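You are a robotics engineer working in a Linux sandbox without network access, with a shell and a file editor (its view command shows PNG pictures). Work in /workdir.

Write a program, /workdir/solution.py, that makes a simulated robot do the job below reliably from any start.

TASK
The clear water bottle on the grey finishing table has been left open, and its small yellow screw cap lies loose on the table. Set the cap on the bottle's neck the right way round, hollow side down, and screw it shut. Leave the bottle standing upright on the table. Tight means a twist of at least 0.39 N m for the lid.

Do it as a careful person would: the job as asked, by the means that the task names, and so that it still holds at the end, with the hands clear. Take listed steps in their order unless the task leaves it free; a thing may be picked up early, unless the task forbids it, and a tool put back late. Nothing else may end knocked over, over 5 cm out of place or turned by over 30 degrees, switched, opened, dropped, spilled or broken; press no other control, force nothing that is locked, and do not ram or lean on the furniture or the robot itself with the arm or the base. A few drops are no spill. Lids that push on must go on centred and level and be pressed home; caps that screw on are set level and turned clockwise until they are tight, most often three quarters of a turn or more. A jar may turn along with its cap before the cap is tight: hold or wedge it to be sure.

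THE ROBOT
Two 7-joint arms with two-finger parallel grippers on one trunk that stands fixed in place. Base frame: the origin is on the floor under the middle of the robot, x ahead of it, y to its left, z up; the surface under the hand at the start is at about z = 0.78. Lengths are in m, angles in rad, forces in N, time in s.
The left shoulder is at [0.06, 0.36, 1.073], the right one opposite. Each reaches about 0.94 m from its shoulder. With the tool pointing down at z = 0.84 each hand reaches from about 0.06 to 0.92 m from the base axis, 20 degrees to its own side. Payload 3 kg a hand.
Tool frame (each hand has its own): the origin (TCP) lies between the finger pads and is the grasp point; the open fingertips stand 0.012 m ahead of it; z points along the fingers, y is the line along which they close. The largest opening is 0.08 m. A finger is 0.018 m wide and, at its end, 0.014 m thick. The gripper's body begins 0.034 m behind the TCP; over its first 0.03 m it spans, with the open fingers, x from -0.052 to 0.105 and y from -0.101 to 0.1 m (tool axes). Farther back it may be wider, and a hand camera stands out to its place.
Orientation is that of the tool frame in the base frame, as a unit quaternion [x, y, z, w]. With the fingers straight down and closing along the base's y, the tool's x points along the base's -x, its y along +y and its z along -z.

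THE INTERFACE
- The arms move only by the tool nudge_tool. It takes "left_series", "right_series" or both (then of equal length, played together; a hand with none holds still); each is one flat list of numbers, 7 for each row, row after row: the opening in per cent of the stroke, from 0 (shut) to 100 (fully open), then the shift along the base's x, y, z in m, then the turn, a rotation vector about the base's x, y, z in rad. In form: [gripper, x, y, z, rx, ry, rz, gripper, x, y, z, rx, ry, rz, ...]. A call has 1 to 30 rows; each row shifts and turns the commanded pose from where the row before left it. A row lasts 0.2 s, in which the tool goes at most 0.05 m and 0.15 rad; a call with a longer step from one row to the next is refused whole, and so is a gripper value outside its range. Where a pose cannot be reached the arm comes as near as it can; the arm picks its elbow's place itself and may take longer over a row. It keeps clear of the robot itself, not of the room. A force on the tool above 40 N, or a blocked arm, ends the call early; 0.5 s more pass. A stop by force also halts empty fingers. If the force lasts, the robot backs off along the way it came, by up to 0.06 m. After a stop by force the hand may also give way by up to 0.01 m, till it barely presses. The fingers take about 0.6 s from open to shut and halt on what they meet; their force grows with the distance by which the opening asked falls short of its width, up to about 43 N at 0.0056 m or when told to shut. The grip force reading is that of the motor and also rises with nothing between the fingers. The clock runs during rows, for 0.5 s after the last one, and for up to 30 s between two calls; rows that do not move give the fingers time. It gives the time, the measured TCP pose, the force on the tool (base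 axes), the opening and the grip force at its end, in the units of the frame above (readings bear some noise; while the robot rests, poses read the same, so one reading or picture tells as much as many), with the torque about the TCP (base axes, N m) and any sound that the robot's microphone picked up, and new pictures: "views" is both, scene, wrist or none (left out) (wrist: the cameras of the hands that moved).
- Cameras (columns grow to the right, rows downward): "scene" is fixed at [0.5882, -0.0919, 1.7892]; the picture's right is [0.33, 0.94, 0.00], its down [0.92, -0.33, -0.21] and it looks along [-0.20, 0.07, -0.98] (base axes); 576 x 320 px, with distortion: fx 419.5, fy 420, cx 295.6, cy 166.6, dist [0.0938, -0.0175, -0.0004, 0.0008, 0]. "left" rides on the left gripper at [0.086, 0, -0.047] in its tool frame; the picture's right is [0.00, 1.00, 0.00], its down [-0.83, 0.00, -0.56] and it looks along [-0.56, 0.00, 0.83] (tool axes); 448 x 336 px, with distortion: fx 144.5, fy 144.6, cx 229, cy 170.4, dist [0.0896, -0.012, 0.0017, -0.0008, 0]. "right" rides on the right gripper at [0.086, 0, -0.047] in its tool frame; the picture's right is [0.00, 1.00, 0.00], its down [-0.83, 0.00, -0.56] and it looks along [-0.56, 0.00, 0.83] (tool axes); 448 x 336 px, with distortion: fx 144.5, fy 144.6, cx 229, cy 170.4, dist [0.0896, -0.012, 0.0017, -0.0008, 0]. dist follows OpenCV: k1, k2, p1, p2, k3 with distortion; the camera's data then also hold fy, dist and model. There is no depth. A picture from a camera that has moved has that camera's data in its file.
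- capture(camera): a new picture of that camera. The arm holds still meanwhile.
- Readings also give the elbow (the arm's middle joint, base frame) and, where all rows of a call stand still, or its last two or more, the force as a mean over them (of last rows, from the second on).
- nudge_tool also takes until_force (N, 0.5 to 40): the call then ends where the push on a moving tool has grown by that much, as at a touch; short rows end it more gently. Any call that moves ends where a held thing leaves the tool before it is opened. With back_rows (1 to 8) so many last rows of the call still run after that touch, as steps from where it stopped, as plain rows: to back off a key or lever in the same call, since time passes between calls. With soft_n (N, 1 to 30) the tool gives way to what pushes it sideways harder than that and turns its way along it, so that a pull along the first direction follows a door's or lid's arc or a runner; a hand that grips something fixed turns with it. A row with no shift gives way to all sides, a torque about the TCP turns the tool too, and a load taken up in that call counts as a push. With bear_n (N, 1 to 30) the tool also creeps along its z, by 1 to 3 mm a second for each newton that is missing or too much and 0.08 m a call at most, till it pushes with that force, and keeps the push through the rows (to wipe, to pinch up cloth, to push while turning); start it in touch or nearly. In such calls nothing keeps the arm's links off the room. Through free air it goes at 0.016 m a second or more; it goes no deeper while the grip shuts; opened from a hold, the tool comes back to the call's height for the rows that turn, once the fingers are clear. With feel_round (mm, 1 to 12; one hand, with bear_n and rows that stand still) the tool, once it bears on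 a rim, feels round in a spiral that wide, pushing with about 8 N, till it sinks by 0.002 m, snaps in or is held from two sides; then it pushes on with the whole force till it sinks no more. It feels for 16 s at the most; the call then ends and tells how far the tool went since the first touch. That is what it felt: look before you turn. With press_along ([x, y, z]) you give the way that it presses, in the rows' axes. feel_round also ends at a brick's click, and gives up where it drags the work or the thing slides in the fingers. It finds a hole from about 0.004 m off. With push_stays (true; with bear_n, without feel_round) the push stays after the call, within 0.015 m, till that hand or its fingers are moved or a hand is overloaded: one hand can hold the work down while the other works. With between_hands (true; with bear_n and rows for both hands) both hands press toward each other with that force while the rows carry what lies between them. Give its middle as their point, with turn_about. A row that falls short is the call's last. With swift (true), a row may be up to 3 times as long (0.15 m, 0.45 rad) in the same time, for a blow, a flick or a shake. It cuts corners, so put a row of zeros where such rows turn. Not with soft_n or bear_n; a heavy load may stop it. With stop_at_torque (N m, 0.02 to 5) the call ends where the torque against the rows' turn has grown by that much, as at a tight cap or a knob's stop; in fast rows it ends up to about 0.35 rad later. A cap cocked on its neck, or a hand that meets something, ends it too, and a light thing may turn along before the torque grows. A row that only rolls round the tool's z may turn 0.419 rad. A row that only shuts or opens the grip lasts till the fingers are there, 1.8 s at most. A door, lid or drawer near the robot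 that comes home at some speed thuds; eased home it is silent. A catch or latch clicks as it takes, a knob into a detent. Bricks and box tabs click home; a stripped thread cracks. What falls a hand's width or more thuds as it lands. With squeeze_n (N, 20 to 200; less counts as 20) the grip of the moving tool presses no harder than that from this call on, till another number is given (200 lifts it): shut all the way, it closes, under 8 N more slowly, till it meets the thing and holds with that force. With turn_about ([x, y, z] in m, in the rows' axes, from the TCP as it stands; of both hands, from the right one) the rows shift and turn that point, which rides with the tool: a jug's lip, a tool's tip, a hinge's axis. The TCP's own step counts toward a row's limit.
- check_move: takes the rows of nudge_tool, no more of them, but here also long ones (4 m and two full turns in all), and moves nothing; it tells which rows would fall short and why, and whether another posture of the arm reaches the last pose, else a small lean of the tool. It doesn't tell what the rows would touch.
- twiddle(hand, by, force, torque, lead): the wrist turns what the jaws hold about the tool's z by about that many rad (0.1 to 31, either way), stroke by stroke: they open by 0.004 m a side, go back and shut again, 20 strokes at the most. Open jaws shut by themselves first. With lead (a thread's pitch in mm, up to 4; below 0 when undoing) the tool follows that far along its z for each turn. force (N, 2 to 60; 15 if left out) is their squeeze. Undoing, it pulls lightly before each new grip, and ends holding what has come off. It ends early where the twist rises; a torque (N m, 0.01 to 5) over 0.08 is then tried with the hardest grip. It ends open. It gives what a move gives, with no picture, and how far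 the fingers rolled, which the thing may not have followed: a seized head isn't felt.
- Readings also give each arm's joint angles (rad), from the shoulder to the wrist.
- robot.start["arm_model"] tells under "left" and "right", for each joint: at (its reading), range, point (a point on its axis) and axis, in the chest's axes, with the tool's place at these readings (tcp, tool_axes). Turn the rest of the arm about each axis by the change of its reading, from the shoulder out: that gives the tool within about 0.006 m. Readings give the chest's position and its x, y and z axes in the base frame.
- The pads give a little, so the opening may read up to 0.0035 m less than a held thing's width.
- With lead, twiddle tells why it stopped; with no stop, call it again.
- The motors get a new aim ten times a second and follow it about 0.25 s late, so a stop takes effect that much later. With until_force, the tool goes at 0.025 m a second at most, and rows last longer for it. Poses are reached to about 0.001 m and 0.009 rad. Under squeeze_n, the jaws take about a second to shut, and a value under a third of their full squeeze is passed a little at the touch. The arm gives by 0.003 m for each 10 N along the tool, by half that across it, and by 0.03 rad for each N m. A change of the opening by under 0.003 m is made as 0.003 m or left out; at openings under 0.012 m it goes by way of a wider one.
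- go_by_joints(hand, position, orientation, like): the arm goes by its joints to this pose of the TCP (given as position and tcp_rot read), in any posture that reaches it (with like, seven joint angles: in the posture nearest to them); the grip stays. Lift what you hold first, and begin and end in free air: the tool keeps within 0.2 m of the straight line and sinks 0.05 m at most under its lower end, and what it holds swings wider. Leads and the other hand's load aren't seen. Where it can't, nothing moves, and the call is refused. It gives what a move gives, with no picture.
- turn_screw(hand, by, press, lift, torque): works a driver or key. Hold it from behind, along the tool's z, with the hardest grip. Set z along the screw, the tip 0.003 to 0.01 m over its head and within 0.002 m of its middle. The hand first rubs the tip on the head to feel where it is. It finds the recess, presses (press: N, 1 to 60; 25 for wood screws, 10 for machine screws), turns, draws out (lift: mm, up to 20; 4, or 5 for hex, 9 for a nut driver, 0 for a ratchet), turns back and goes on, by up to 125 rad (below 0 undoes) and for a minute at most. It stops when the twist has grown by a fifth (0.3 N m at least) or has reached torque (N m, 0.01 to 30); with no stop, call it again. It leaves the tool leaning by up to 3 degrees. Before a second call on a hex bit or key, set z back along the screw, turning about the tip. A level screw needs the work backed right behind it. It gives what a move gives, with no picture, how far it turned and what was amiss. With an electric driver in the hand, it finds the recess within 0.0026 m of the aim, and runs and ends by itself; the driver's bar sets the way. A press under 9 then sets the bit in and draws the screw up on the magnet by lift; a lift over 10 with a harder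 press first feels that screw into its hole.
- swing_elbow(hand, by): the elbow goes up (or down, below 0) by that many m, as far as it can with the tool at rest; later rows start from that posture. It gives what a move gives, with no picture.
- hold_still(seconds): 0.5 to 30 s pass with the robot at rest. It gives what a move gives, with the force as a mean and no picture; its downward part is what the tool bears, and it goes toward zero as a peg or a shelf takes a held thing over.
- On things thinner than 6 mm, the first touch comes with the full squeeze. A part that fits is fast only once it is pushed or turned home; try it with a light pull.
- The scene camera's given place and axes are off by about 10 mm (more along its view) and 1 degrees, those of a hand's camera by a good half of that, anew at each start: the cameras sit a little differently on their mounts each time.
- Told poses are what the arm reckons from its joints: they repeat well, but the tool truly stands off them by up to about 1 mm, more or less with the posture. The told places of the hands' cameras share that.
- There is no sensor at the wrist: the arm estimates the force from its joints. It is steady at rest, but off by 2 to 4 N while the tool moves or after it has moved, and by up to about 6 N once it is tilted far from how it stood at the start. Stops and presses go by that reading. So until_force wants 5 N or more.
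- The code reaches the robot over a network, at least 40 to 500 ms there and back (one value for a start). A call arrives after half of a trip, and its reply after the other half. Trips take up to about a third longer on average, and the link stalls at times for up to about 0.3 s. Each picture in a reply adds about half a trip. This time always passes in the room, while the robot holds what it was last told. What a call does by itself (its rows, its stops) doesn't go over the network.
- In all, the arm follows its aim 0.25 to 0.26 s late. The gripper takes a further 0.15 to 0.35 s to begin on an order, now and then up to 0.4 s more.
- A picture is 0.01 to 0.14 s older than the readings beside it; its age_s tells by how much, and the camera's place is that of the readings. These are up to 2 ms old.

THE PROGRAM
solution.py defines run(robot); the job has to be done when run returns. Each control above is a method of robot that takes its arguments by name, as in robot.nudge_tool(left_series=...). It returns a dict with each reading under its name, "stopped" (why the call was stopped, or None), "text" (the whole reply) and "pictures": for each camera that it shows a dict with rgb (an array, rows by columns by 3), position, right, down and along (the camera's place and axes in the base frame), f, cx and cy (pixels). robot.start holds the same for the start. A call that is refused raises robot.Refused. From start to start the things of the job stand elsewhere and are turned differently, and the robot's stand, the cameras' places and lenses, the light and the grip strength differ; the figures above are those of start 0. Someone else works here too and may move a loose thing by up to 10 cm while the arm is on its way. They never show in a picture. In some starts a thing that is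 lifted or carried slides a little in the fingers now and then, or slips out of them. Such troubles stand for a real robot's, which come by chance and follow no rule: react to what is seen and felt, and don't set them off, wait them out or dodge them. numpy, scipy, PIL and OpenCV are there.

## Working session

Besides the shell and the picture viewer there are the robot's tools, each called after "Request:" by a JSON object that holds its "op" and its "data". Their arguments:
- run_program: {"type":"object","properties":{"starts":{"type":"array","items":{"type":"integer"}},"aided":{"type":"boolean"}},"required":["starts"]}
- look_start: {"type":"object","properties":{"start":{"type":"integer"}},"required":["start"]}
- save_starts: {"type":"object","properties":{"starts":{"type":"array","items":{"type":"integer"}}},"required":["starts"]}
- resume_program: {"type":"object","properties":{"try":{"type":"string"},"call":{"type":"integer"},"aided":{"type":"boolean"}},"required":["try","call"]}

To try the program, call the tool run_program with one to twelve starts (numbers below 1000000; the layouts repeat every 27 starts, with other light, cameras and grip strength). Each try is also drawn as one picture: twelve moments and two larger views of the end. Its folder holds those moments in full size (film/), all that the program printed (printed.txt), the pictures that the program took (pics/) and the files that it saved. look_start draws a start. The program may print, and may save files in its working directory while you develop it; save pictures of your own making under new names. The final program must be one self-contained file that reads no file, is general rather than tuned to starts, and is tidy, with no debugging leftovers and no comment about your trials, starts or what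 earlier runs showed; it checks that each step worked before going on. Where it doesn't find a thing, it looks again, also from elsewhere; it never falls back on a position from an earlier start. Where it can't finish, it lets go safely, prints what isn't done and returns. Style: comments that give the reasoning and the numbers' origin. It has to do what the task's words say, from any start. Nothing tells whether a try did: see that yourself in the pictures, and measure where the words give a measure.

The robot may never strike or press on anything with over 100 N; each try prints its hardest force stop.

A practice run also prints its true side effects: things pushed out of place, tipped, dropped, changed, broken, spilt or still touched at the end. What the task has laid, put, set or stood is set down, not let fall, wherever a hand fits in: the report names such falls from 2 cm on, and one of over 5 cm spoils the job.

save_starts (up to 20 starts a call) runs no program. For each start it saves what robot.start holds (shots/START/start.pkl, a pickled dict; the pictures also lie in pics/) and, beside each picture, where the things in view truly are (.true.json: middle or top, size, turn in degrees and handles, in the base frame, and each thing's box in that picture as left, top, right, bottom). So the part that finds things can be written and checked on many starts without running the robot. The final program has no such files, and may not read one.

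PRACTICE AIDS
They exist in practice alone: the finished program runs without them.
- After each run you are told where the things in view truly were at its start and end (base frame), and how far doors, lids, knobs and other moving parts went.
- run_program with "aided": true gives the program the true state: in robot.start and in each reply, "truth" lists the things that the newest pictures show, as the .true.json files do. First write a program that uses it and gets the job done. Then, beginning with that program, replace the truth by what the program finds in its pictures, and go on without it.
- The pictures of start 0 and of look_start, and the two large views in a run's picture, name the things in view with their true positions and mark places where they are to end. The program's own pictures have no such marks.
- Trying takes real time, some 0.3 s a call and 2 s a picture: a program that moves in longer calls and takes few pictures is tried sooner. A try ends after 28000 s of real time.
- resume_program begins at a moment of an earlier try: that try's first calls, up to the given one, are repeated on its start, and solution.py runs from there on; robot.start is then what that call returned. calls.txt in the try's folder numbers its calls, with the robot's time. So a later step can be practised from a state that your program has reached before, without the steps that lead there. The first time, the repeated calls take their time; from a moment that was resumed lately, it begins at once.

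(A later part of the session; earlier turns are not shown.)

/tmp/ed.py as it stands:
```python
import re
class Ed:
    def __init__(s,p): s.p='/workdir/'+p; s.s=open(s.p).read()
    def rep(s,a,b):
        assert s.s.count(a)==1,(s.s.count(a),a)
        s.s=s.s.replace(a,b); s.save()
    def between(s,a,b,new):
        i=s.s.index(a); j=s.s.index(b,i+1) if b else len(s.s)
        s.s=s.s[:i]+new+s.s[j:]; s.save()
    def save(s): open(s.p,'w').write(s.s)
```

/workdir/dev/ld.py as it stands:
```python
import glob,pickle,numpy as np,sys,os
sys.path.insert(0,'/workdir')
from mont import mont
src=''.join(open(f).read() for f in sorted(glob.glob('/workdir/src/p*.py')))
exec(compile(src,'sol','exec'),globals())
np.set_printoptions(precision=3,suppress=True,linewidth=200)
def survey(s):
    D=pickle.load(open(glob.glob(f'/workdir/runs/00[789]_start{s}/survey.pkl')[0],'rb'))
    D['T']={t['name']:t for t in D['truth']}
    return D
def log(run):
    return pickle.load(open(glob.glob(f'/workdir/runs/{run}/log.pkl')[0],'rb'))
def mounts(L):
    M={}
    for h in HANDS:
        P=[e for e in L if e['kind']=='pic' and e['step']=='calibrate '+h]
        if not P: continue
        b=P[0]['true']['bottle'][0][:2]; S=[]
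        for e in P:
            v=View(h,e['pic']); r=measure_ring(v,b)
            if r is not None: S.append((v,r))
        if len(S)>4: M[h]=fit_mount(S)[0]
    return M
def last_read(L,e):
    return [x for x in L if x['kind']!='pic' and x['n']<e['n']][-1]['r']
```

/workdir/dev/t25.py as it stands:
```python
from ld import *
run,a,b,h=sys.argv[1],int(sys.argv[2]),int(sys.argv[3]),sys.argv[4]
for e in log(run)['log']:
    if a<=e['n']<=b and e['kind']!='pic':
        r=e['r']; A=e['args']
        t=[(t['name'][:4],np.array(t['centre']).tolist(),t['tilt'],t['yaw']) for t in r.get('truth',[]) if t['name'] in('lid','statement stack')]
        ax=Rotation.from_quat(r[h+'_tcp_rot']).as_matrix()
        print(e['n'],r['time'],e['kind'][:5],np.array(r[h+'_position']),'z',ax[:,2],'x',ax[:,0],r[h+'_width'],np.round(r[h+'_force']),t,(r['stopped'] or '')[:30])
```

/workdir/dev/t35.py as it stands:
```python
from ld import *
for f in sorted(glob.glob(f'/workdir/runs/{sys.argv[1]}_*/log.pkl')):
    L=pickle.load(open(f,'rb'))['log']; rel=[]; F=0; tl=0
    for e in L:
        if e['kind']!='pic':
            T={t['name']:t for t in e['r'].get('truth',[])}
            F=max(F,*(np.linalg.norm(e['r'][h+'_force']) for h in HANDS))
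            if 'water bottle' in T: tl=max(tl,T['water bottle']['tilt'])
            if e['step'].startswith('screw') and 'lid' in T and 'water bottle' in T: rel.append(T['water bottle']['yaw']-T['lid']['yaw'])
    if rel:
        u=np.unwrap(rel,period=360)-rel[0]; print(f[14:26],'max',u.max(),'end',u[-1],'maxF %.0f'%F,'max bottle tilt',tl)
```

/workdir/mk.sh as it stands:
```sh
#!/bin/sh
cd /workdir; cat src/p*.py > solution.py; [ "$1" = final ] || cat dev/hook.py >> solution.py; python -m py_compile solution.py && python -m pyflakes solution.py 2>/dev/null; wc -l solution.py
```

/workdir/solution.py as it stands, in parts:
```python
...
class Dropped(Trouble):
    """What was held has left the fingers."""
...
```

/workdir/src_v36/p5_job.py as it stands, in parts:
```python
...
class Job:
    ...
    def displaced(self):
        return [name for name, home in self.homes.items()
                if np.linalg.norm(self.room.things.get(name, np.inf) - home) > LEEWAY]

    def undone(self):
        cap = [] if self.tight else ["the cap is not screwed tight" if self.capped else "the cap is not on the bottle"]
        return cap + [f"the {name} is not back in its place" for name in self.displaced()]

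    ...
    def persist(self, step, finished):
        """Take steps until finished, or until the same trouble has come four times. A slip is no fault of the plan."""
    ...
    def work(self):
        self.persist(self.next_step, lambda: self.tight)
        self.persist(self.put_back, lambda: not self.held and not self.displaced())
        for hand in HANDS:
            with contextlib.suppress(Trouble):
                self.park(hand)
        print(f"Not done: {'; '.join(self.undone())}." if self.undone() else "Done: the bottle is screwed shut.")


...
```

Request:
{"op": "run_program", "data": {"starts": [230,231,232,233,234,235,236,237,238,239,240,241], "aided": true}}

```text
start 230: the program ran to its end; ended at 249 s after 159 calls; force stops 0; side effects: none; picture: runs/038_start230/film.png
truly, at the start (base frame, m): water bottle middle [0.761, -0.095, 0.909], turned 145.0 degrees; drink flask middle [0.559, 0.133, 0.906], turned -129.0 degrees
truly, at the end (base frame, m): water bottle middle [0.759, -0.096, 0.909], turned 145.0 degrees
survey; pick_cap L45/35; seat_cap L110/35; screw L43/-90 R117/0; Done: the bottle is screwed shut.
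end: {'cap': ([0.759, -0.096, 1.035], 0)} ['stroke 252 6 0.69 True']

start 231: the program ran to its end; ended at 256 s after 165 calls; force stops 0; side effects: none; picture: runs/038_start231/film.png
truly, at the start (base frame, m): water bottle middle [0.787, -0.191, 0.909], turned 16.0 degrees; drink flask middle [0.614, -0.257, 0.906], turned -84.0 degrees; statement stack middle [0.73, 0.016, 0.825], turned -80.0 degrees; statement stack middle [0.73, 0.016, 0.795], turned -84.0 degrees
truly, at the end (base frame, m): water bottle middle [0.787, -0.192, 0.909], turned 16.0 degrees
survey; pick_cap R58/0; seat_cap R79/0; screw R31/-90 L47/60; Done: the bottle is screwed shut.
end: {'cap': ([0.787, -0.192, 1.035], 0)} ['stroke 257 6 0.69 True']

start 232: the program ran to its end; ended at 323 s after 183 calls; force stops 0; side effects: none; picture: runs/038_start232/film.png
truly, at the start (base frame, m): water bottle middle [0.601, -0.101, 0.909], turned -31.0 degrees; drink flask middle [0.664, 0.127, 0.906], turned 178.0 degrees
truly, at the end (base frame, m): water bottle middle [0.6, -0.101, 0.909], turned -31.0 degrees
survey; carry flask L109/40; pick_cap L46/25; seat_cap L112/25; screw L48/-90 R114/0; carry flask L113/40; Done: the bottle is screwed shut.
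end: {'cap': ([0.6, -0.101, 1.035], 0)} ['stroke 252 14 0.5 True']

start 233: the program ran to its end; ended at 360 s after 208 calls; force stops 0; side effects: none; picture: runs/038_start233/film.png
truly, at the start (base frame, m): water bottle middle [0.819, -0.171, 0.909], turned -154.0 degrees
truly, at the end (base frame, m): water bottle middle [0.819, -0.173, 0.909], turned -155.0 degrees
survey; carry bottle R58/20; pick_cap L56/25; seat_cap L55/25; screw R43/-90 L40/20; carry bottle R63/20; Done: the bottle is screwed shut.
end: {'cap': ([0.819, -0.173, 1.035], 0)} ['stroke 263 6 0.72 True']

start 234: the program ran to its end; ended at 258 s after 169 calls; force stops 0; side effects: none; picture: runs/038_start234/film.png
truly, at the start (base frame, m): water bottle middle [0.763, 0.017, 0.909], turned 179.0 degrees; drink flask middle [0.334, -0.054, 0.906], turned -91.0 degrees; statement stack middle [0.696, 0.201, 0.825], turned -87.0 degrees
truly, at the end (base frame, m): water bottle middle [0.761, 0.016, 0.909], turned 177.0 degrees
survey; pick_cap R47/25; seat_cap R113/25; screw R51/-90 L112/20; Done: the bottle is screwed shut.
end: {'cap': ([0.761, 0.016, 1.035], 0)} ['stroke 273 14 0.53 True']

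start 235: the program ran to its end; ended at 262 s after 167 calls; force stops 0; side effects: none; picture: runs/038_start235/film.png
truly, at the start (base frame, m): water bottle middle [0.605, -0.158, 0.909], turned -62.0 degrees; statement stack middle [0.692, 0.168, 0.825], turned -88.0 degrees; statement stack middle [0.692, 0.168, 0.795], turned -92.0 degrees
truly, at the end (base frame, m): water bottle middle [0.604, -0.159, 0.909], turned -62.0 degrees; lid middle [0.604, -0.159, 1.035], turned 51.0 degrees
survey; pick_cap L50/0; seat_cap L114/0; screw L44/-90 R112/0; Trouble: the flask seems to have been moved.
survey; saw cap None 1.03175 true (array([ 0.605, -0.158,  1.038]), 0)
screw R44/-90 L117/0; Done: the bottle is screwed shut.
end: {'cap': ([0.604, -0.159, 1.035], 0)} ['stroke 247 11 0.71 True']

start 236: the program ran to its end; ended at 256 s after 161 calls; force stops 0; side effects: none; picture: runs/038_start236/film.png
truly, at the start (base frame, m): water bottle middle [0.425, 0.01, 0.909], turned -14.0 degrees; drink flask middle [0.309, -0.064, 0.906], turned -89.0 degrees
truly, at the end (base frame, m): water bottle middle [0.437, -0.018, 0.909], turned -15.0 degrees
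survey; carry bottle L56/0; pick_cap R39/25; seat_cap R76/25; screw L43/-90 R49/0; Done: the bottle is screwed shut.
end: {'cap': ([0.437, -0.018, 1.035], 0)} ['stroke 262 14 0.37 True']

start 237: the program ran to its end; ended at 253 s after 152 calls; force stops 0; side effects: none; picture: runs/038_start237/film.png
truly, at the start (base frame, m): water bottle middle [0.763, -0.091, 0.909], turned -25.0 degrees; statement stack middle [0.681, 0.153, 0.825], turned -89.0 degrees; statement stack middle [0.681, 0.153, 0.795], turned -93.0 degrees
truly, at the end (base frame, m): water bottle middle [0.762, -0.091, 0.909], turned -26.0 degrees
survey; pick_cap R43/15; seat_cap R115/15; screw L43/-90 R117/0; Done: the bottle is screwed shut.
end: {'cap': ([0.762, -0.091, 1.035], 0)} ['stroke 259 5 0.73 True']

start 238: the program ran to its end; ended at 306 s after 197 calls; force stops 0; side effects: none; picture: runs/038_start238/film.png
truly, at the start (base frame, m): water bottle middle [0.728, -0.166, 0.909], turned 170.0 degrees; drink flask middle [0.637, -0.012, 0.906], turned -177.0 degrees
truly, at the end (base frame, m): water bottle middle [0.727, -0.167, 0.909], turned 170.0 degrees
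survey; pick_cap L37/42; seat_cap L66/42; screw R44/-90 L61/40; Done: the bottle is screwed shut.
end: {'cap': ([0.727, -0.167, 1.035], 0)} ['stroke 276 11 0.71 True']

start 239: the program ran to its end; ended at 257 s after 159 calls; force stops 0; side effects: none; picture: runs/038_start239/film.png
truly, at the start (base frame, m): water bottle middle [0.777, -0.124, 0.909], turned 163.0 degrees; drink flask middle [0.443, -0.204, 0.906], turned -85.0 degrees; statement stack middle [0.701, 0.077, 0.825], turned -81.0 degrees
truly, at the end (base frame, m): water bottle middle [0.777, -0.125, 0.909], turned 162.0 degrees
survey; pick_cap R50/0; seat_cap R114/0; screw L40/-90 R117/0; Done: the bottle is screwed shut.
end: {'cap': ([0.777, -0.125, 1.035], 0)} ['stroke 257 14 0.59 True']

start 240: the program ran to its end; ended at 304 s after 181 calls; force stops 0; side effects: none; picture: runs/038_start240/film.png
truly, at the start (base frame, m): water bottle middle [0.718, -0.093, 0.909], turned 7.0 degrees; drink flask middle [0.658, 0.185, 0.906], turned -178.0 degrees
truly, at the end (base frame, m): water bottle middle [0.717, -0.093, 0.909], turned 6.0 degrees
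survey; carry flask L82/0; pick_cap L53/25; seat_cap L113/25; screw L47/-90 R117/0; carry flask L93/0; Done: the bottle is screwed shut.
end: {'cap': ([0.717, -0.093, 1.035], 0)} ['stroke 257 4 0.69 True']

start 241: the program ran to its end; ended at 248 s after 164 calls; force stops 0; side effects: none; picture: runs/038_start241/film.png
truly, at the start (base frame, m): water bottle middle [0.567, -0.288, 0.909], turned 125.0 degrees; drink flask middle [0.62, 0.025, 0.906], turned -177.0 degrees
truly, at the end (base frame, m): water bottle middle [0.567, -0.288, 0.909], turned 125.0 degrees; lid middle [0.567, -0.288, 1.035], turned -60.0 degrees
survey; pick_cap L45/35; seat_cap L108/35; screw R49/-90 L63/20; Done: the bottle is screwed shut.
end: {'cap': ([0.567, -0.288, 1.035], 0)} ['stroke 256 7 0.72 True']
```

```bash
cd /workdir; for s in 232 234 236 239; do grep -h "twists" runs/038_start$s/detail.txt; done; cd dev; sed -i "s#glob.glob('/workdir/runs/029_\*/log.pkl')+glob.glob('/workdir/runs/03\[013\]_\*/log.pkl')#glob.glob(f'/workdir/runs/{sys.argv[1]}_*/log.pkl')#" t35.py; OMP_NUM_THREADS=1 python t35.py '03[78]'; grep -n -B6 "seems" ../runs/038_start235/detail.txt | cut -c1-200
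```

```text
   twists [0.35 0.5  0.4  0.5  0.58 0.49 0.36 0.45 0.36 0.54 0.61 0.55 0.49 0.48]
   twists [0.47 0.48 0.41 0.45 0.53 0.59 0.65 0.65 0.62 0.54 0.55 0.57 0.52 0.49]
   twists [0.37 0.37 0.36 0.46 0.44 0.52 0.58 0.61 0.62 0.54 0.54 0.34 0.35 0.41]
   twists [0.54 0.5  0.58 0.67 0.75 0.62 0.52 0.49 0.6  0.51 0.57 0.61 0.58 0.58]
037_start199 max 265.0 end 264.0 maxF 7 max bottle tilt 0
037_start201 max 266.0 end 265.0 maxF 9 max bottle tilt 1
037_start203 max 284.0 end 283.0 maxF 9 max bottle tilt 1
037_start204 max 286.0 end 285.0 maxF 8 max bottle tilt 1
037_start206 max 265.0 end 265.0 maxF 10 max bottle tilt 1
037_start209 max 270.0 end 269.0 maxF 7 max bottle tilt 1
037_start210 max 283.0 end 282.0 maxF 5 max bottle tilt 1
037_start217 max 264.0 end 263.0 maxF 8 max bottle tilt 1
037_start219 max 271.0 end 270.0 maxF 7 max bottle tilt 1
037_start221 max 269.0 end 269.0 maxF 6 max bottle tilt 0
037_start229 max 270.0 end 269.0 maxF 5 max bottle tilt 1
038_start230 max 265.0 end 264.0 maxF 5 max bottle tilt 1
038_start231 max 271.0 end 270.0 maxF 7 max bottle tilt 1
038_start232 max 264.0 end 264.0 maxF 6 max bottle tilt 1
038_start233 max 263.0 end 262.0 maxF 9 max bottle tilt 1
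038_start234 max 286.0 end 285.0 maxF 8 max bottle tilt 1
038_start235 max 270.0 end 269.0 maxF 8 max bottle tilt 1
038_start236 max 271.0 end 270.0 maxF 8 max bottle tilt 1
038_start237 max 270.0 end 270.0 maxF 6 max bottle tilt 1
038_start238 max 286.0 end 286.0 maxF 5 max bottle tilt 1
038_start239 max 270.0 end 269.0 maxF 7 max bottle tilt 1
038_start240 max 266.0 end 265.0 maxF 7 max bottle tilt 1
038_start241 max 270.0 end 270.0 maxF 6 max bottle tilt 1
16-   touch #83 True [ 0.6027 -0.1596  1.044 ] cap-bottle [ 0. -1.] z 1.038 tilt 0 in hand [-1.3 -0.5  6. ]
17-   measure_cap #87 [ 0.6033 -0.1585] err [-1.7 -0.5]mm (0.1, 1.0)
18-> [91 t=128] screw left 44mm lean -90 right 112mm lean 0
19-   glance {'bottle': array([ 0.603, -0.158]), 'flask': array([ 0.35 , -0.078])}
20-   measure_cap #96 [ 0.6011 -0.1625] err [-3.9 -4.5]mm (0.1, 0.81)
21-   measure_flask #96 [ 0.3233 -0.0874] err [-29.7  -8.4]mm (0.0, 0.31)
22:Trouble: the flask seems to have been moved.
```

```bash
cd /workdir; cat src/p1b_fits.py
```

```text
# ---------------------------------------------------------------------------------------------------------------------
# Measuring: outlines fitted in a close view, to about a millimetre

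Fit = collections.namedtuple("Fit", "values support")


def fit_outline(view, image, shape, guess, doubt, towards=None, ridge=False, reach=6):
    """Fit the outline of the convex set of points shape(values) to the edge of a bright patch in the image.

    guess and doubt are the values' prior and its spread. With towards, only the half of the outline that faces that
    way is used; with ridge, the outline is a thin bright line. The search begins reach pixels to either side.
    The fit's support is the share of the outline that ends within a pixel of a clear edge.
    """
    angles = np.linspace(-np.pi, np.pi, 48, endpoint=False)
    if towards is not None:
        ends = view.project(shape(guess).mean(0) + np.array([0 * towards, 0.002 * towards]))
        angles = np.arctan2(*(ends[1] - ends[0])[::-1]) + np.linspace(-1.8, 1.8, 36)
    normals = np.stack([np.cos(angles), np.sin(angles)], -1)

    def outline(values):
        uv = view.project(shape(values))
        return uv[(uv @ normals.T).argmax(0)]

    values, doubt = np.array(guess, float), np.array(doubt, float)
    for span in (reach, reach, max(reach / 2, 4), 4, 3, 3, 3):
        points, across = outline(values), np.arange(-span, span + 0.1, 0.5)
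        profiles = view.sample(image, points[:, None] + normals[:, None] * across[:, None])
        if ridge:
            signal = profiles - np.maximum(profiles[:, :1], profiles[:, -1:])
            strength = signal.max(1)
        else:
            signal = -np.gradient(profiles, axis=1)
            strength = profiles[:, :3].mean(1) - profiles[:, -3:].mean(1)
        signal = np.clip(signal, 0, None) ** 2 + 1e-9
        offsets = signal @ across / signal.sum(1)
        slopes = np.stack([np.sum((outline(values + 0.05 * step) - points) * normals, 1) / 0.05
                           for step in np.diag(doubt)], 1)
        # Least squares in units of doubt, with edges good to half a pixel; weak and stray edges count less.
        trust = np.clip(strength / max(np.median(strength), 5), 0, 1) * view.shows(points, span)
        change = np.zeros(len(values))
        for scale in span, span / 3, span / 6:
            weights = (trust / (1 + ((offsets - slopes @ change) / scale) ** 2) / 0.5) ** 2
            change = np.linalg.solve(slopes.T * weights @ slopes + np.eye(len(values)),
                                     slopes.T * weights @ offsets - (values - guess) / doubt)
        values = values + change * doubt
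    return Fit(values, np.mean((strength > 8) & (np.abs(offsets) < 0.9) & view.shows(points, 2)))


def best_near(findings, xy, reach):
    close = [(score, place) for place, score in findings if np.linalg.norm(place - xy) < reach]
    return max(close, key=lambda f: f[0])[1] if close else None


def measure_ring(view, near, reach=0.03, size_error=0.002):
    """The open bottle's axis from the near half of its ring (the far half is seen through the neck), or None."""
    rough = best_near(spot_rings(view), near, reach)
    if rough is None:
        return None
    for pixels in 4, 8:
        fit = fit_outline(view, view.yellow, lambda v: circle(at(v, RING_Z), v[2], 120), [*rough, RING_R],
                          [0.01, 0.01, 0.001], unit(at(view.place[:2] - rough, 0)), ridge=True, reach=pixels)
        if fit.support > 0.6 and abs(fit.values[2] - RING_R) < size_error:
            return fit.values[:2]
    return None


def measure_cap(view, near, z=TABLE + CAP_H / 2, reach=0.03):
    """The place of a level cap with its middle at z, or None. On the neck, its lower outline merges with the ring."""
    sideways = view.place[2] < z + 0.04  # rays that graze the cap's height give no first guess
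    rough = near if sideways else best_near(spot_caps(view, z), near, reach)
    if rough is None:
        return None
    fit = fit_outline(view, view.yellow, lambda v: rims(at(v, z), grown=v[2]), [*rough, 0], [0.01, 0.01, 0.0005],
                      towards=UP if z > RING_Z else None, reach=10 if sideways else 6)
    return fit.values[:2] if fit.support > 0.6 and abs(fit.values[2]) < 0.0015 else None


def measure_standing_cap(view, near, z):
    """(x, y, heading of its axis) of a cap that stands or leans on its side on the height z, or None."""
    def shape(v):
        height = CAP_R * np.cos(v[3]) + CAP_H / 2 * abs(np.sin(v[3]))
        return rims(at(v, z + height), turn(v[2] * UP) @ [np.cos(v[3]), 0, np.sin(v[3])], v[4])

    fit = max((fit_outline(view, 100 * view.yellow / view.level, shape, [*near, yaw, 0, 0],
                           [0.01, 0.01, 0.3, 0.1, 0.0005], reach=16)
               for yaw in np.radians(range(0, 180, 30))), key=lambda fit: fit.support)
    return fit.values[:3] if fit.support > 0.75 and abs(fit.values[3]) < 0.8 and abs(fit.values[4]) < 0.0015 else None


def measure_flask(view, near, reach=0.03):
    """The flask's axis, or None. Little support is asked, since the fingers and the picture's edge cut into it."""
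    def shape(v):
        return np.vstack([circle(at(v, TABLE + height), radius + v[2], 72) for height, radius in FLASK_OUTLINE])

    rough = near if reach < 0.05 else spot_flask([view])
    if rough is None:
        return None
    fit = fit_outline(view, view.violet, shape, [*rough, 0], [0.02, 0.02, 0.001], reach=16)
    return fit.values[:2] if fit.support > 0.3 and np.linalg.norm(fit.values[:2] - near) < reach else None


def measure_held_cap(view, tcp, axes, middle, lean):
    """How the cap is off its expected seat in the fingers, as (aside, along its axis, tilt), or None.

    These are the three ways in which it can move between two flat pads.
    """
    frame = turn([0, -lean, 0])

    def shape(v):
        return rims(tcp + axes @ (middle + frame @ v[:3]), axes @ turn([0, v[3], 0]) @ frame[:, 2], v[4])

    fit = fit_outline(view, view.yellow, shape, np.zeros(5), [0.003, 0.001, 0.006, 0.1, 0.0005], reach=14)
    return fit.values[[0, 2, 3]] if fit.support > 0.5 else None


def hollow_side_up(view, middle):
    """Whether a lying cap shows its inside: the closed top is evenly lit, while the inner wall shades the hollow."""
    face = np.vstack([circle(middle + CAP_H / 2 * UP, k * 0.16 * CAP_R, 6 * k) for k in range(1, 6)])
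    yellow = view.sample(np.clip(view.yellow, 0, None), view.project(face))
    face = face[yellow >= 0.5 * np.percentile(yellow, 75)]  # leave out what something else covers
    shade = view.sample(view.rgb[..., :2].mean(2), view.project(face))
    # A soft shadow across the top is a plain slope and is divided out; grain leaves a few per cent.
    dark, light = np.percentile(shade / (face @ np.linalg.lstsq(face, shade, rcond=None)[0]), [15, 80])
    return dark < 0.91 * light


def fit_mount(sightings):
    """Find the camera's offset on its mount that makes all (view, xy) sightings of the ring agree.

    Returns the offset, the ring's place and the worst miss in pixels. A sighting is good to 0.2 pixels; by the
    robot's description, a mount is off by roughly 8 mm and 8 mrad.
    """
    for view, _ in sightings:
        view.correct(np.zeros(6))
    pixels = [view.project(at(xy, RING_Z)) for view, xy in sightings]

    def misses(values):
        for view, _ in sightings:
            view.correct(values[:6])
        seen = [view.project(at(values[6:], RING_Z)) - uv for (view, _), uv in zip(sightings, pixels)]
        return np.r_[np.ravel(seen) / 0.2, values[:6] / 0.008]

    fit = least_squares(misses, np.r_[np.zeros(6), np.mean([xy for _, xy in sightings], 0)], x_scale=0.01)
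    return fit.x[:6], fit.x[6:], 0.2 * np.abs(misses(fit.x)[:-6]).max()
```

Request:
{"op": "run_program", "data": {"starts": [242,243,244,245,246,247,248,249,250,251,252,253], "aided": true}}

```text
start 242: the program ran to its end; ended at 281 s after 183 calls; force stops 0; side effects: none; picture: runs/039_start242/film.png
truly, at the start (base frame, m): water bottle middle [0.662, -0.199, 0.909], turned -37.0 degrees; statement stack middle [0.671, 0.16, 0.825], turned -87.0 degrees; statement stack middle [0.671, 0.16, 0.795], turned -91.0 degrees; drink flask middle [0.404, -0.098, 0.906], turned -91.0 degrees; lid middle [0.421, 0.072, 0.786], turned -91.0 degrees
truly, at the end (base frame, m): water bottle middle [0.661, -0.2, 0.909], turned -37.0 degrees; lid middle [0.661, -0.2, 1.035], turned -51.0 degrees
survey; pick_cap R45/0; seat_cap R114/0; screw L43/-90 R114/0; Done: the bottle is screwed shut.
end: {'cap': ([0.661, -0.2, 1.035], 0)} ['stroke 125 14 0.02 False', 'stroke 250 14 0.65 True']

start 243: the program ran to its end; ended at 211 s after 145 calls; force stops 0; side effects: none; picture: runs/039_start243/film.png
truly, at the start (base frame, m): water bottle middle [0.592, -0.098, 0.909], turned 159.0 degrees; statement stack middle [0.698, 0.107, 0.825], turned -90.0 degrees; lid middle [0.442, 0.034, 0.786], turned -94.0 degrees; statement stack middle [0.698, 0.107, 0.795], turned -94.0 degrees; drink flask middle [0.317, -0.127, 0.906], turned -94.0 degrees
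truly, at the end (base frame, m): water bottle middle [0.591, -0.099, 0.909], turned 159.0 degrees
survey; pick_cap L52/0; seat_cap L114/0; screw R43/-90 L117/0; Done: the bottle is screwed shut.
end: {'cap': ([0.591, -0.099, 1.035], 0)} ['stroke 257 14 0.38 True']

start 244: the program ran to its end; ended at 252 s after 164 calls; force stops 0; side effects: none; picture: runs/039_start244/film.png
truly, at the start (base frame, m): water bottle middle [0.683, -0.132, 0.909], turned 131.0 degrees; drink flask middle [0.605, -0.058, 0.906], turned -133.0 degrees
truly, at the end (base frame, m): water bottle middle [0.681, -0.132, 0.909], turned 128.0 degrees
survey; pick_cap L56/25; seat_cap L48/25; screw R47/-90 L46/20; Done: the bottle is screwed shut.
end: {'cap': ([0.681, -0.132, 1.035], 0)} ['stroke 267 6 0.71 True']

start 245: the program ran to its end; ended at 249 s after 168 calls; force stops 0; side effects: none; picture: runs/039_start245/film.png
truly, at the start (base frame, m): water bottle middle [0.706, -0.144, 0.909], turned -81.0 degrees; drink flask middle [0.559, 0.011, 0.906], turned -179.0 degrees
truly, at the end (base frame, m): water bottle middle [0.704, -0.142, 0.909], turned -82.0 degrees
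survey; pick_cap L45/35; seat_cap L82/35; screw L41/-90 R97/0; Done: the bottle is screwed shut.
end: {'cap': ([0.704, -0.142, 1.035], 0)} ['stroke 254 7 0.72 True']

start 246: the program ran to its end; ended at 259 s after 145 calls; force stops 0; side effects: none; picture: runs/039_start246/film.png
truly, at the start (base frame, m): water bottle middle [0.674, -0.098, 0.909], turned 31.0 degrees; drink flask middle [0.553, 0.122, 0.906], turned -132.0 degrees
truly, at the end (base frame, m): water bottle middle [0.674, -0.096, 0.909], turned 30.0 degrees
survey; pick_cap L38/25; seat_cap L113/25; screw L42/-90 R117/0; Done: the bottle is screwed shut.
end: {'cap': ([0.674, -0.096, 1.035], 0)} ['stroke 259 5 0.71 True']

start 247: the program ran to its end; ended at 330 s after 191 calls; force stops 0; side effects: none; picture: runs/039_start247/film.png
truly, at the start (base frame, m): water bottle middle [0.741, 0.046, 0.909], turned -168.0 degrees; drink flask middle [0.503, -0.07, 0.906], turned -87.0 degrees; statement stack middle [0.687, 0.262, 0.825], turned -83.0 degrees; statement stack middle [0.687, 0.262, 0.795], turned -87.0 degrees
truly, at the end (base frame, m): water bottle middle [0.74, 0.044, 0.909], turned -170.0 degrees
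survey; pick_cap L58/0; seat_cap L114/0; screw R43/-90 L117/0; Done: the bottle is screwed shut.
end: {'cap': ([0.74, 0.044, 1.035], 0)} ['stroke 194 14 -0.04 False', 'stroke 265 11 0.73 True']

start 248: the program ran to its end; ended at 236 s after 151 calls; force stops 0; side effects: none; picture: runs/039_start248/film.png
truly, at the start (base frame, m): water bottle middle [0.573, 0.003, 0.909], turned 98.0 degrees; drink flask middle [0.422, -0.055, 0.906], turned -96.0 degrees
truly, at the end (base frame, m): water bottle middle [0.571, 0.004, 0.909], turned 96.0 degrees
survey; pick_cap R39/0; seat_cap R91/0; screw R43/-90 L60/0; Done: the bottle is screwed shut.
end: {'cap': ([0.571, 0.004, 1.035], 0)} ['stroke 256 14 0.57 True']

start 249: the program ran to its end; ended at 385 s after 225 calls; force stops 0; side effects: none; picture: runs/039_start249/film.png
truly, at the start (base frame, m): water bottle middle [0.864, 0.055, 0.909], turned 18.0 degrees; drink flask middle [0.542, 0.326, 0.906], turned -139.0 degrees
truly, at the end (base frame, m): water bottle middle [0.863, 0.056, 0.909], turned 17.0 degrees; drink flask middle [0.542, 0.326, 0.906], turned -139.0 degrees
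survey; pick_cap L37/42; Trouble: what was held has left the fingers.
survey; saw cap [0.675  0.5277] 0.78 true (array([0.676, 0.528, 0.786]), 0)
pick_cap L37/42; seat_cap L108/42; screw R44/-90 L106/40; Done: the bottle is screwed shut.
end: {'cap': ([0.863, 0.056, 1.035], 0)} ['stroke 252 14 0.72 True']

start 250: the program ran to its end; ended at 459 s after 255 calls; force stops 0; side effects: none; picture: runs/039_start250/film.png
truly, at the start (base frame, m): water bottle middle [0.633, -0.305, 0.909], turned 91.0 degrees; drink flask middle [0.683, 0.042, 0.906], turned 177.0 degrees
truly, at the end (base frame, m): water bottle middle [0.631, -0.304, 0.909], turned 90.0 degrees; lid middle [0.631, -0.304, 1.035], turned -68.0 degrees
survey; carry flask L129/0; pick_cap R31/35; Trouble: what was held has left the fingers.
survey; saw cap [ 0.7744 -0.0185] 0.78 true (array([ 0.775, -0.02 ,  0.786]), 180)
pick_cap R45/15; turn_over R60/-79 L59/79; lay_cap L38/-15; pick_cap R53/0; seat_cap R111/0; screw L43/-90 R110/0; carry flask L129/0; Trouble: what was held has left the fingers.
Done: the bottle is screwed shut.
end: {'cap': ([0.631, -0.304, 1.035], 0)} ['stroke 253 10 0.68 True']

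start 251: the program ran to its end; ended at 346 s after 191 calls; force stops 0; side effects: none; picture: runs/039_start251/film.png
truly, at the start (base frame, m): water bottle middle [0.582, 0.002, 0.909], turned -25.0 degrees; drink flask middle [0.668, 0.146, 0.906], turned -173.0 degrees
truly, at the end (base frame, m): water bottle middle [0.581, 0.003, 0.909], turned -25.0 degrees
survey; carry flask R43/20; pick_cap L47/15; seat_cap L82/15; screw L43/-90 R81/0; carry flask R47/20; Done: the bottle is screwed shut.
end: {'cap': ([0.581, 0.003, 1.035], 0)} ['stroke 256 12 0.71 True']

start 252: the program ran to its end; ended at 265 s after 160 calls; force stops 0; side effects: none; picture: runs/039_start252/film.png
truly, at the start (base frame, m): water bottle middle [0.707, -0.202, 0.909], turned 118.0 degrees; drink flask middle [0.688, 0.044, 0.906], turned -176.0 degrees
truly, at the end (base frame, m): water bottle middle [0.707, -0.203, 0.909], turned 115.0 degrees; lid middle [0.707, -0.203, 1.035], turned -53.0 degrees
survey; pick_cap L26/50; seat_cap L92/50; screw L43/-90 R117/0; Done: the bottle is screwed shut.
end: {'cap': ([0.707, -0.203, 1.035], 0)} ['stroke 255 9 0.71 True']

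start 253: the program ran to its end; ended at 561 s after 295 calls; force stops 0; side effects: water bottle/cap on the floor; picture: runs/039_start253/film.png
truly, at the start (base frame, m): water bottle middle [0.673, -0.13, 0.909], turned -120.0 degrees; drink flask middle [0.597, 0.095, 0.906], turned -140.0 degrees
truly, at the end (base frame, m): water bottle middle [0.673, -0.13, 0.909], turned -120.0 degrees
survey; pick_cap L45/35; seat_cap L110/35; Trouble: what was held has left the fingers.
survey; saw cap None 0.78 true (array([0.787, 0.154, 1.1  ]), 2)
Trouble: the cap is nowhere to be seen.
survey; saw cap None 0.78 true (array([0.787, 0.154, 1.1  ]), 2)
Trouble: the cap is nowhere to be seen.
survey; saw cap None 1.03175 true (array([0.787, 0.154, 1.1  ]), 2)
Trouble: the cap is nowhere to be seen.
survey; saw cap None 0.78 true (array([0.787, 0.154, 1.1  ]), 2)
Trouble: the cap is nowhere to be seen.
Not done: the cap is not on the bottle.
end: {'cap': ([0.787, 0.154, 1.1], 2)} []
```

```bash
cd /workdir; sed -n 1,30p runs/039_start253/detail.txt | cut -c1-220; tail -14 runs/039_start250/detail.txt | cut -c1-220; cd dev; OMP_NUM_THREADS=1 python t25.py 039_start253 66 80 left | cut -c1-260
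```

```text
> [0 t=0] survey 
> [11 t=15] calibrate left 36mm lean 20
   mount n=8 [-3.4 -0.7  2.  10.9  3.9  2.5] miss 0.34px [-0.4  0. ]
> [33 t=52] calibrate right 45mm lean 0
   mount n=8 [ 4.  -3.3 10.9  8.1  1.9 -4.6] miss 0.27px [-0.5 -0.1]
> [54 t=87] pick_cap left 45mm lean 35
   glance {'bottle': array([ 0.673, -0.13 ]), 'cap': array([0.785, 0.128]), 'flask': array([0.594, 0.094])}
   measure_ring #61 None  None
   measure_ring #61 None  None
   measure_flask #61 [0.5955 0.0949] err [-1.5 -0.1]mm (4.1, 0.96)
   measure_cap #63 [0.7898 0.1294] err [-0.2  0.4]mm (0.4, 1.0)
   touch #67 True [0.7901 0.1296 0.7951] model 781.3
> [73 t=128] seat_cap left 110mm lean 35
   ## call 74 go_by_joints stopped: stopped (left hand): the held thing left the tool; the commanded pose is now the measured one
   ## call 74 heard: thud, thud
Trouble: what was held has left the fingers.
   ## call 75 heard: thud, thud
> [76 t=133] survey 
saw cap None 0.78 true (array([0.787, 0.154, 1.1  ]), 2)
Trouble: the cap is nowhere to be seen.
> [137 t=247] survey 
saw cap None 0.78 true (array([0.787, 0.154, 1.1  ]), 2)
Trouble: the cap is nowhere to be seen.
> [179 t=331] survey 
saw cap None 1.03175 true (array([0.787, 0.154, 1.1  ]), 2)
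Trouble: the cap is nowhere to be seen.
> [220 t=408] survey 
saw cap None 0.78 true (array([0.787, 0.154, 1.1  ]), 2)
Trouble: the cap is nowhere to be seen.
Not done: the cap is not on the bottle.
   measure_cap #196 [ 0.6298 -0.304 ] err [-1.2 -0. ]mm (0.1, 1.0)
   measure_cap #200 [ 0.63   -0.3042] err [-1.  -0.2]mm (-0.1, 1.0)
   twists [0.36 0.43 0.48 0.57 0.61 0.63 0.65 0.66 0.67 0.72]
   stroke 253 10 0.68 True
   measure_cap #232 [ 0.6279 -0.3049] err [-3.1 -0.9]mm (-0.4, 0.97)
   measure_cap #235 [ 0.6278 -0.3048] err [-3.2 -0.8]mm (-0.2, 1.0)
> [241 t=436] carry flask left 129mm lean 0
   measure_flask #246 [0.6819 0.1173] err [-2.1  1.3]mm (1.1, 0.77)
   ## flask [0.684 0.116 0.906] -> [0.683 0.117 0.936] tilt 0 at call 250 t=450.6
   ## flask [0.683 0.117 0.936] -> [0.685 0.071 0.906] tilt 0 at call 251 t=452.8
   ## call 251 nudge_tool stopped: stopped in row 9 (left hand): the held thing left the tool; the commanded pose is now the measured one
Trouble: what was held has left the fingers.
Done: the bottle is screwed shut.
end: {'cap': ([0.631, -0.304, 1.035], 0)} ['stroke 253 10 0.68 True']
66 114.0 nudge [0.79  0.129 0.8  ] z [-0.024 -0.574 -0.818] x [-0.04  -0.817  0.575] 0.0559 [0. 0. 2.] [('lid', [0.79, 0.129, 0.786], 0, -140.0), ('stat', [1.02, -0.004, 0.795], 0, -140.0), ('stat', [1.02, -0.004, 0.825], 0, -136.0)] 
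67 117.1 nudge [0.79  0.13  0.795] z [-0.03  -0.575 -0.818] x [-0.044 -0.816  0.576] 0.0559 [-0. -1.  1.] [('lid', [0.79, 0.129, 0.786], 0, -140.0), ('stat', [1.02, -0.004, 0.795], 0, -140.0), ('stat', [1.02, -0.004, 0.825], 0, -136.0)] stopped in row 11 (left
68 119.4 nudge [0.79  0.13  0.795] z [-0.03  -0.575 -0.818] x [-0.044 -0.816  0.576] 0.0307 [ 0. -1.  1.] [('lid', [0.79, 0.129, 0.787], 0, -140.0), ('stat', [1.02, -0.004, 0.795], 0, -140.0), ('stat', [1.02, -0.004, 0.825], 0, -136.0)] 
69 120.7 nudge [0.789 0.13  0.802] z [-0.023 -0.576 -0.817] x [-0.034 -0.816  0.577] 0.0307 [-1.  1.  1.] [('lid', [0.789, 0.129, 0.793], 0, -139.0), ('stat', [1.02, -0.004, 0.795], 0, -140.0), ('stat', [1.02, -0.004, 0.825], 0, -136.0)] 
70 121.8 nudge [0.79  0.13  0.813] z [-0.028 -0.563 -0.826] x [-0.037 -0.825  0.564] 0.0307 [-0.  0.  1.] [('lid', [0.79, 0.129, 0.804], 1, -140.0), ('stat', [1.02, -0.004, 0.825], 0, -136.0), ('stat', [1.02, -0.004, 0.795], 0, -140.0)] 
71 123.3 nudge [0.786 0.153 0.853] z [-0.027 -0.577 -0.817] x [-0.038 -0.816  0.577] 0.0307 [ 0. -1.  1.] [('lid', [0.786, 0.153, 0.844], 0, -140.0), ('stat', [1.02, -0.004, 0.825], 0, -136.0), ('stat', [1.02, -0.004, 0.795], 0, -140.0)] 
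72 126.5 nudge [0.787 0.154 1.109] z [-0.029 -0.578 -0.816] x [-0.04  -0.815  0.578] 0.0306 [ 2. -0. -0.] [('lid', [0.787, 0.154, 1.1], 2, -142.0), ('stat', [1.02, -0.004, 0.825], 0, -136.0), ('stat', [1.02, -0.004, 0.795], 0, -140.0)] 
73 127.8 nudge [0.787 0.154 1.109] z [-0.026 -0.578 -0.816] x [-0.041 -0.815  0.578] 0.0306 [ 2. -0. -0.] [('lid', [0.787, 0.154, 1.1], 2, -142.0), ('stat', [1.02, -0.004, 0.825], 0, -136.0), ('stat', [1.02, -0.004, 0.795], 0, -140.0)] 
74 129.9 go_by [ 0.698 -0.072  1.154] z [-0.081 -0.566 -0.82 ] x [-0.113 -0.812  0.572] 0.0149 [-1. -2.  1.] [] stopped (left hand): the held 
75 131.2 nudge [ 0.701 -0.068  1.153] z [-0.078 -0.566 -0.821] x [-0.109 -0.814  0.571] 0.0 [ 0. -1.  1.] [] 
76 133.1 nudge [ 0.701 -0.068  1.153] z [-0.078 -0.566 -0.821] x [-0.109 -0.814  0.571] 0.0559 [ 0. -1.  1.] [] 
78 135.8 go_by [0.627 0.026 1.213] z [-0.067 -0.429 -0.901] x [-0.694 -0.629  0.351] 0.0559 [0. 0. 1.] [] 
79 137.8 go_by [0.527 0.119 1.236] z [-0.046 -0.242 -0.969] x [-0.989 -0.123  0.077] 0.0559 [ 1. -1.  1.] [] 
80 139.7 go_by [0.419 0.21  1.22 ] z [-0.001 -0.004 -1.   ] x [-0.876  0.482 -0.001] 0.0559 [ 0. -0. -0.] [] 
```

```bash
cd /workdir; python - <<'E'
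import sys; sys.path.insert(0,'dev')
from ed import Ed
e=Ed('src/p5_job.py')
e.rep('''    def undone(self):''','''    def tidy(self):
        """Whether nothing is held, and what was moved has been seen in its place since the last trouble."""
        return not self.held and not self.displaced() and (self.surveyed or not self.homes)

    def undone(self):''')
e.rep("self.persist(self.put_back, lambda: not self.held and not self.displaced())","self.persist(self.put_back, self.tidy)")
E
cat dev/drop.py; cat > dev/dropback.py <<'E'


# practice only: pretend that the last carry ended in trouble, to exercise the look that must follow
_carry0 = Job.carry; _ONCE = []
def _carry1(self, name, path):
    _carry0(self, name, path)
    if self.tight and not _ONCE:
        _ONCE.append(1); raise Dropped("pretended")
Job.carry = _carry1
E
./mk.sh; cat dev/dropback.py >> solution.py; python -c "import solution"
```

```text
# practice only: let the cap go once on its way to the bottle
_seat = Job.seat_cap; _ONCE = []
def _seat_drop(self, path):
    if _ONCE: return _seat(self, path)
    _ONCE.append(1); body = self.body; q = body.joints(path.hand)
    share = np.random.default_rng(int(abs(q[0]) * 1e4)).uniform(0.1, 0.75)
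    body.travel(path.hand, q + share * (path.postures[-1] - q), self.room)
    print("TEST DROP at", body.pose(path.hand)[0])
    body.jaws(path.hand, CAP_OPEN); body.call("hold_still", seconds=2)
    raise Dropped("test")
Job.seat_cap = _seat_drop
1879 solution.py
```

Request:
{"op": "run_program", "data": {"starts": [254,259,260,267], "aided": true}}

```text
start 254: the program ran to its end; ended at 288 s after 166 calls; force stops 0; side effects: none; picture: runs/040_start254/film.png
truly, at the start (base frame, m): water bottle middle [0.839, -0.155, 0.909], turned 2.0 degrees; drink flask middle [0.468, -0.202, 0.906], turned -94.0 degrees
truly, at the end (base frame, m): water bottle middle [0.839, -0.154, 0.909], turned 1.0 degrees
survey; pick_cap R53/25; seat_cap R113/25; screw L46/-90 R112/20; Done: the bottle is screwed shut.
end: {'cap': ([0.839, -0.154, 1.035], 0)} ['stroke 253 14 0.4 True']

start 259: the program ran to its end; ended at 379 s after 191 calls; force stops 0; side effects: none; picture: runs/040_start259/film.png
truly, at the start (base frame, m): water bottle middle [0.601, -0.101, 0.909], turned -31.0 degrees; drink flask middle [0.664, 0.127, 0.906], turned 178.0 degrees
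truly, at the end (base frame, m): water bottle middle [0.601, -0.101, 0.909], turned -32.0 degrees
survey; carry flask L109/40; pick_cap L47/25; seat_cap L103/25; screw R43/-90 L117/0; carry flask L114/40; Trouble: pretended.
survey; saw cap None 1.03175 true (array([ 0.601, -0.101,  1.035]), 0)
Done: the bottle is screwed shut.
end: {'cap': ([0.601, -0.101, 1.035], 0)} ['stroke 254 8 0.71 True']

start 260: the program ran to its end; ended at 468 s after 298 calls; force stops 0; side effects: none; picture: runs/040_start260/film.png
truly, at the start (base frame, m): water bottle middle [0.819, -0.171, 0.909], turned -154.0 degrees; drink flask middle [0.713, 0.012, 0.906], turned -129.0 degrees
truly, at the end (base frame, m): water bottle middle [0.818, -0.17, 0.909], turned -154.0 degrees
survey; carry bottle R50/20; pick_cap L45/35; Trouble: what was held has left the fingers.
survey; saw cap [0.7307 0.3085] 0.78 true (array([0.713, 0.258, 0.842]), 1)
pick_cap L45/35; Trouble: what was held has left the fingers.
survey; saw cap [0.685  0.3025] 0.78 true (array([0.686, 0.301, 0.786]), 180)
pick_cap L45/35; turn_over L101/-66 R56/90; seat_cap R68/0; screw R43/-90 L42/20; carry bottle R70/20; Trouble: pretended.
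survey; saw cap None 1.03175 true (array([ 0.818, -0.17 ,  1.035]), 0)
Done: the bottle is screwed shut.
end: {'cap': ([0.818, -0.17, 1.035], 0)} ['stroke 253 14 0.72 True']

start 267: the program ran to its end; ended at 389 s after 202 calls; force stops 0; side effects: none; picture: runs/040_start267/film.png
truly, at the start (base frame, m): water bottle middle [0.718, -0.093, 0.909], turned 7.0 degrees; drink flask middle [0.658, 0.185, 0.906], turned -178.0 degrees
truly, at the end (base frame, m): water bottle middle [0.715, -0.093, 0.909], turned 6.0 degrees
survey; carry flask L83/0; pick_cap L53/25; seat_cap L113/25; screw L47/-90 R117/0; carry flask L92/0; Trouble: pretended.
survey; saw cap None 1.03175 true (array([ 0.715, -0.093,  1.035]), 0)
Done: the bottle is screwed shut.
end: {'cap': ([0.715, -0.093, 1.035], 0)} ['stroke 254 14 0.56 True']
```

```bash
cd /workdir && cat mk.sh && ./mk.sh final && wc -l solution.py && awk 'length>120' solution.py | wc -l && grep -n -i -E "truth|hook|debug|dev/|open\(|pickle|trial|practice|start [0-9]|earlier run|imwrite|\.save" solution.py; python -c "import ast;ast.parse(open('solution.py').read())"; python -m pyflakes solution.py 2>/dev/null
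```

```text
#!/bin/sh
cd /workdir; cat src/p*.py > solution.py; [ "$1" = final ] || cat dev/hook.py >> solution.py; python -m py_compile solution.py && python -m pyflakes solution.py 2>/dev/null; wc -l solution.py
1779 solution.py
1779 solution.py
0
5:3. One hand picks the cap up, hooks it over the neck at a tilt, levels it and feels that it has sunk on.
1577:        past the neck; drawn back, that edge hooks the neck and centres the cap, which then hinges down about it.
1586:        # The edge needs 3 mm to dip past the neck, and 3 more allow for errors; 8 mm back make sure that it hooks.
```

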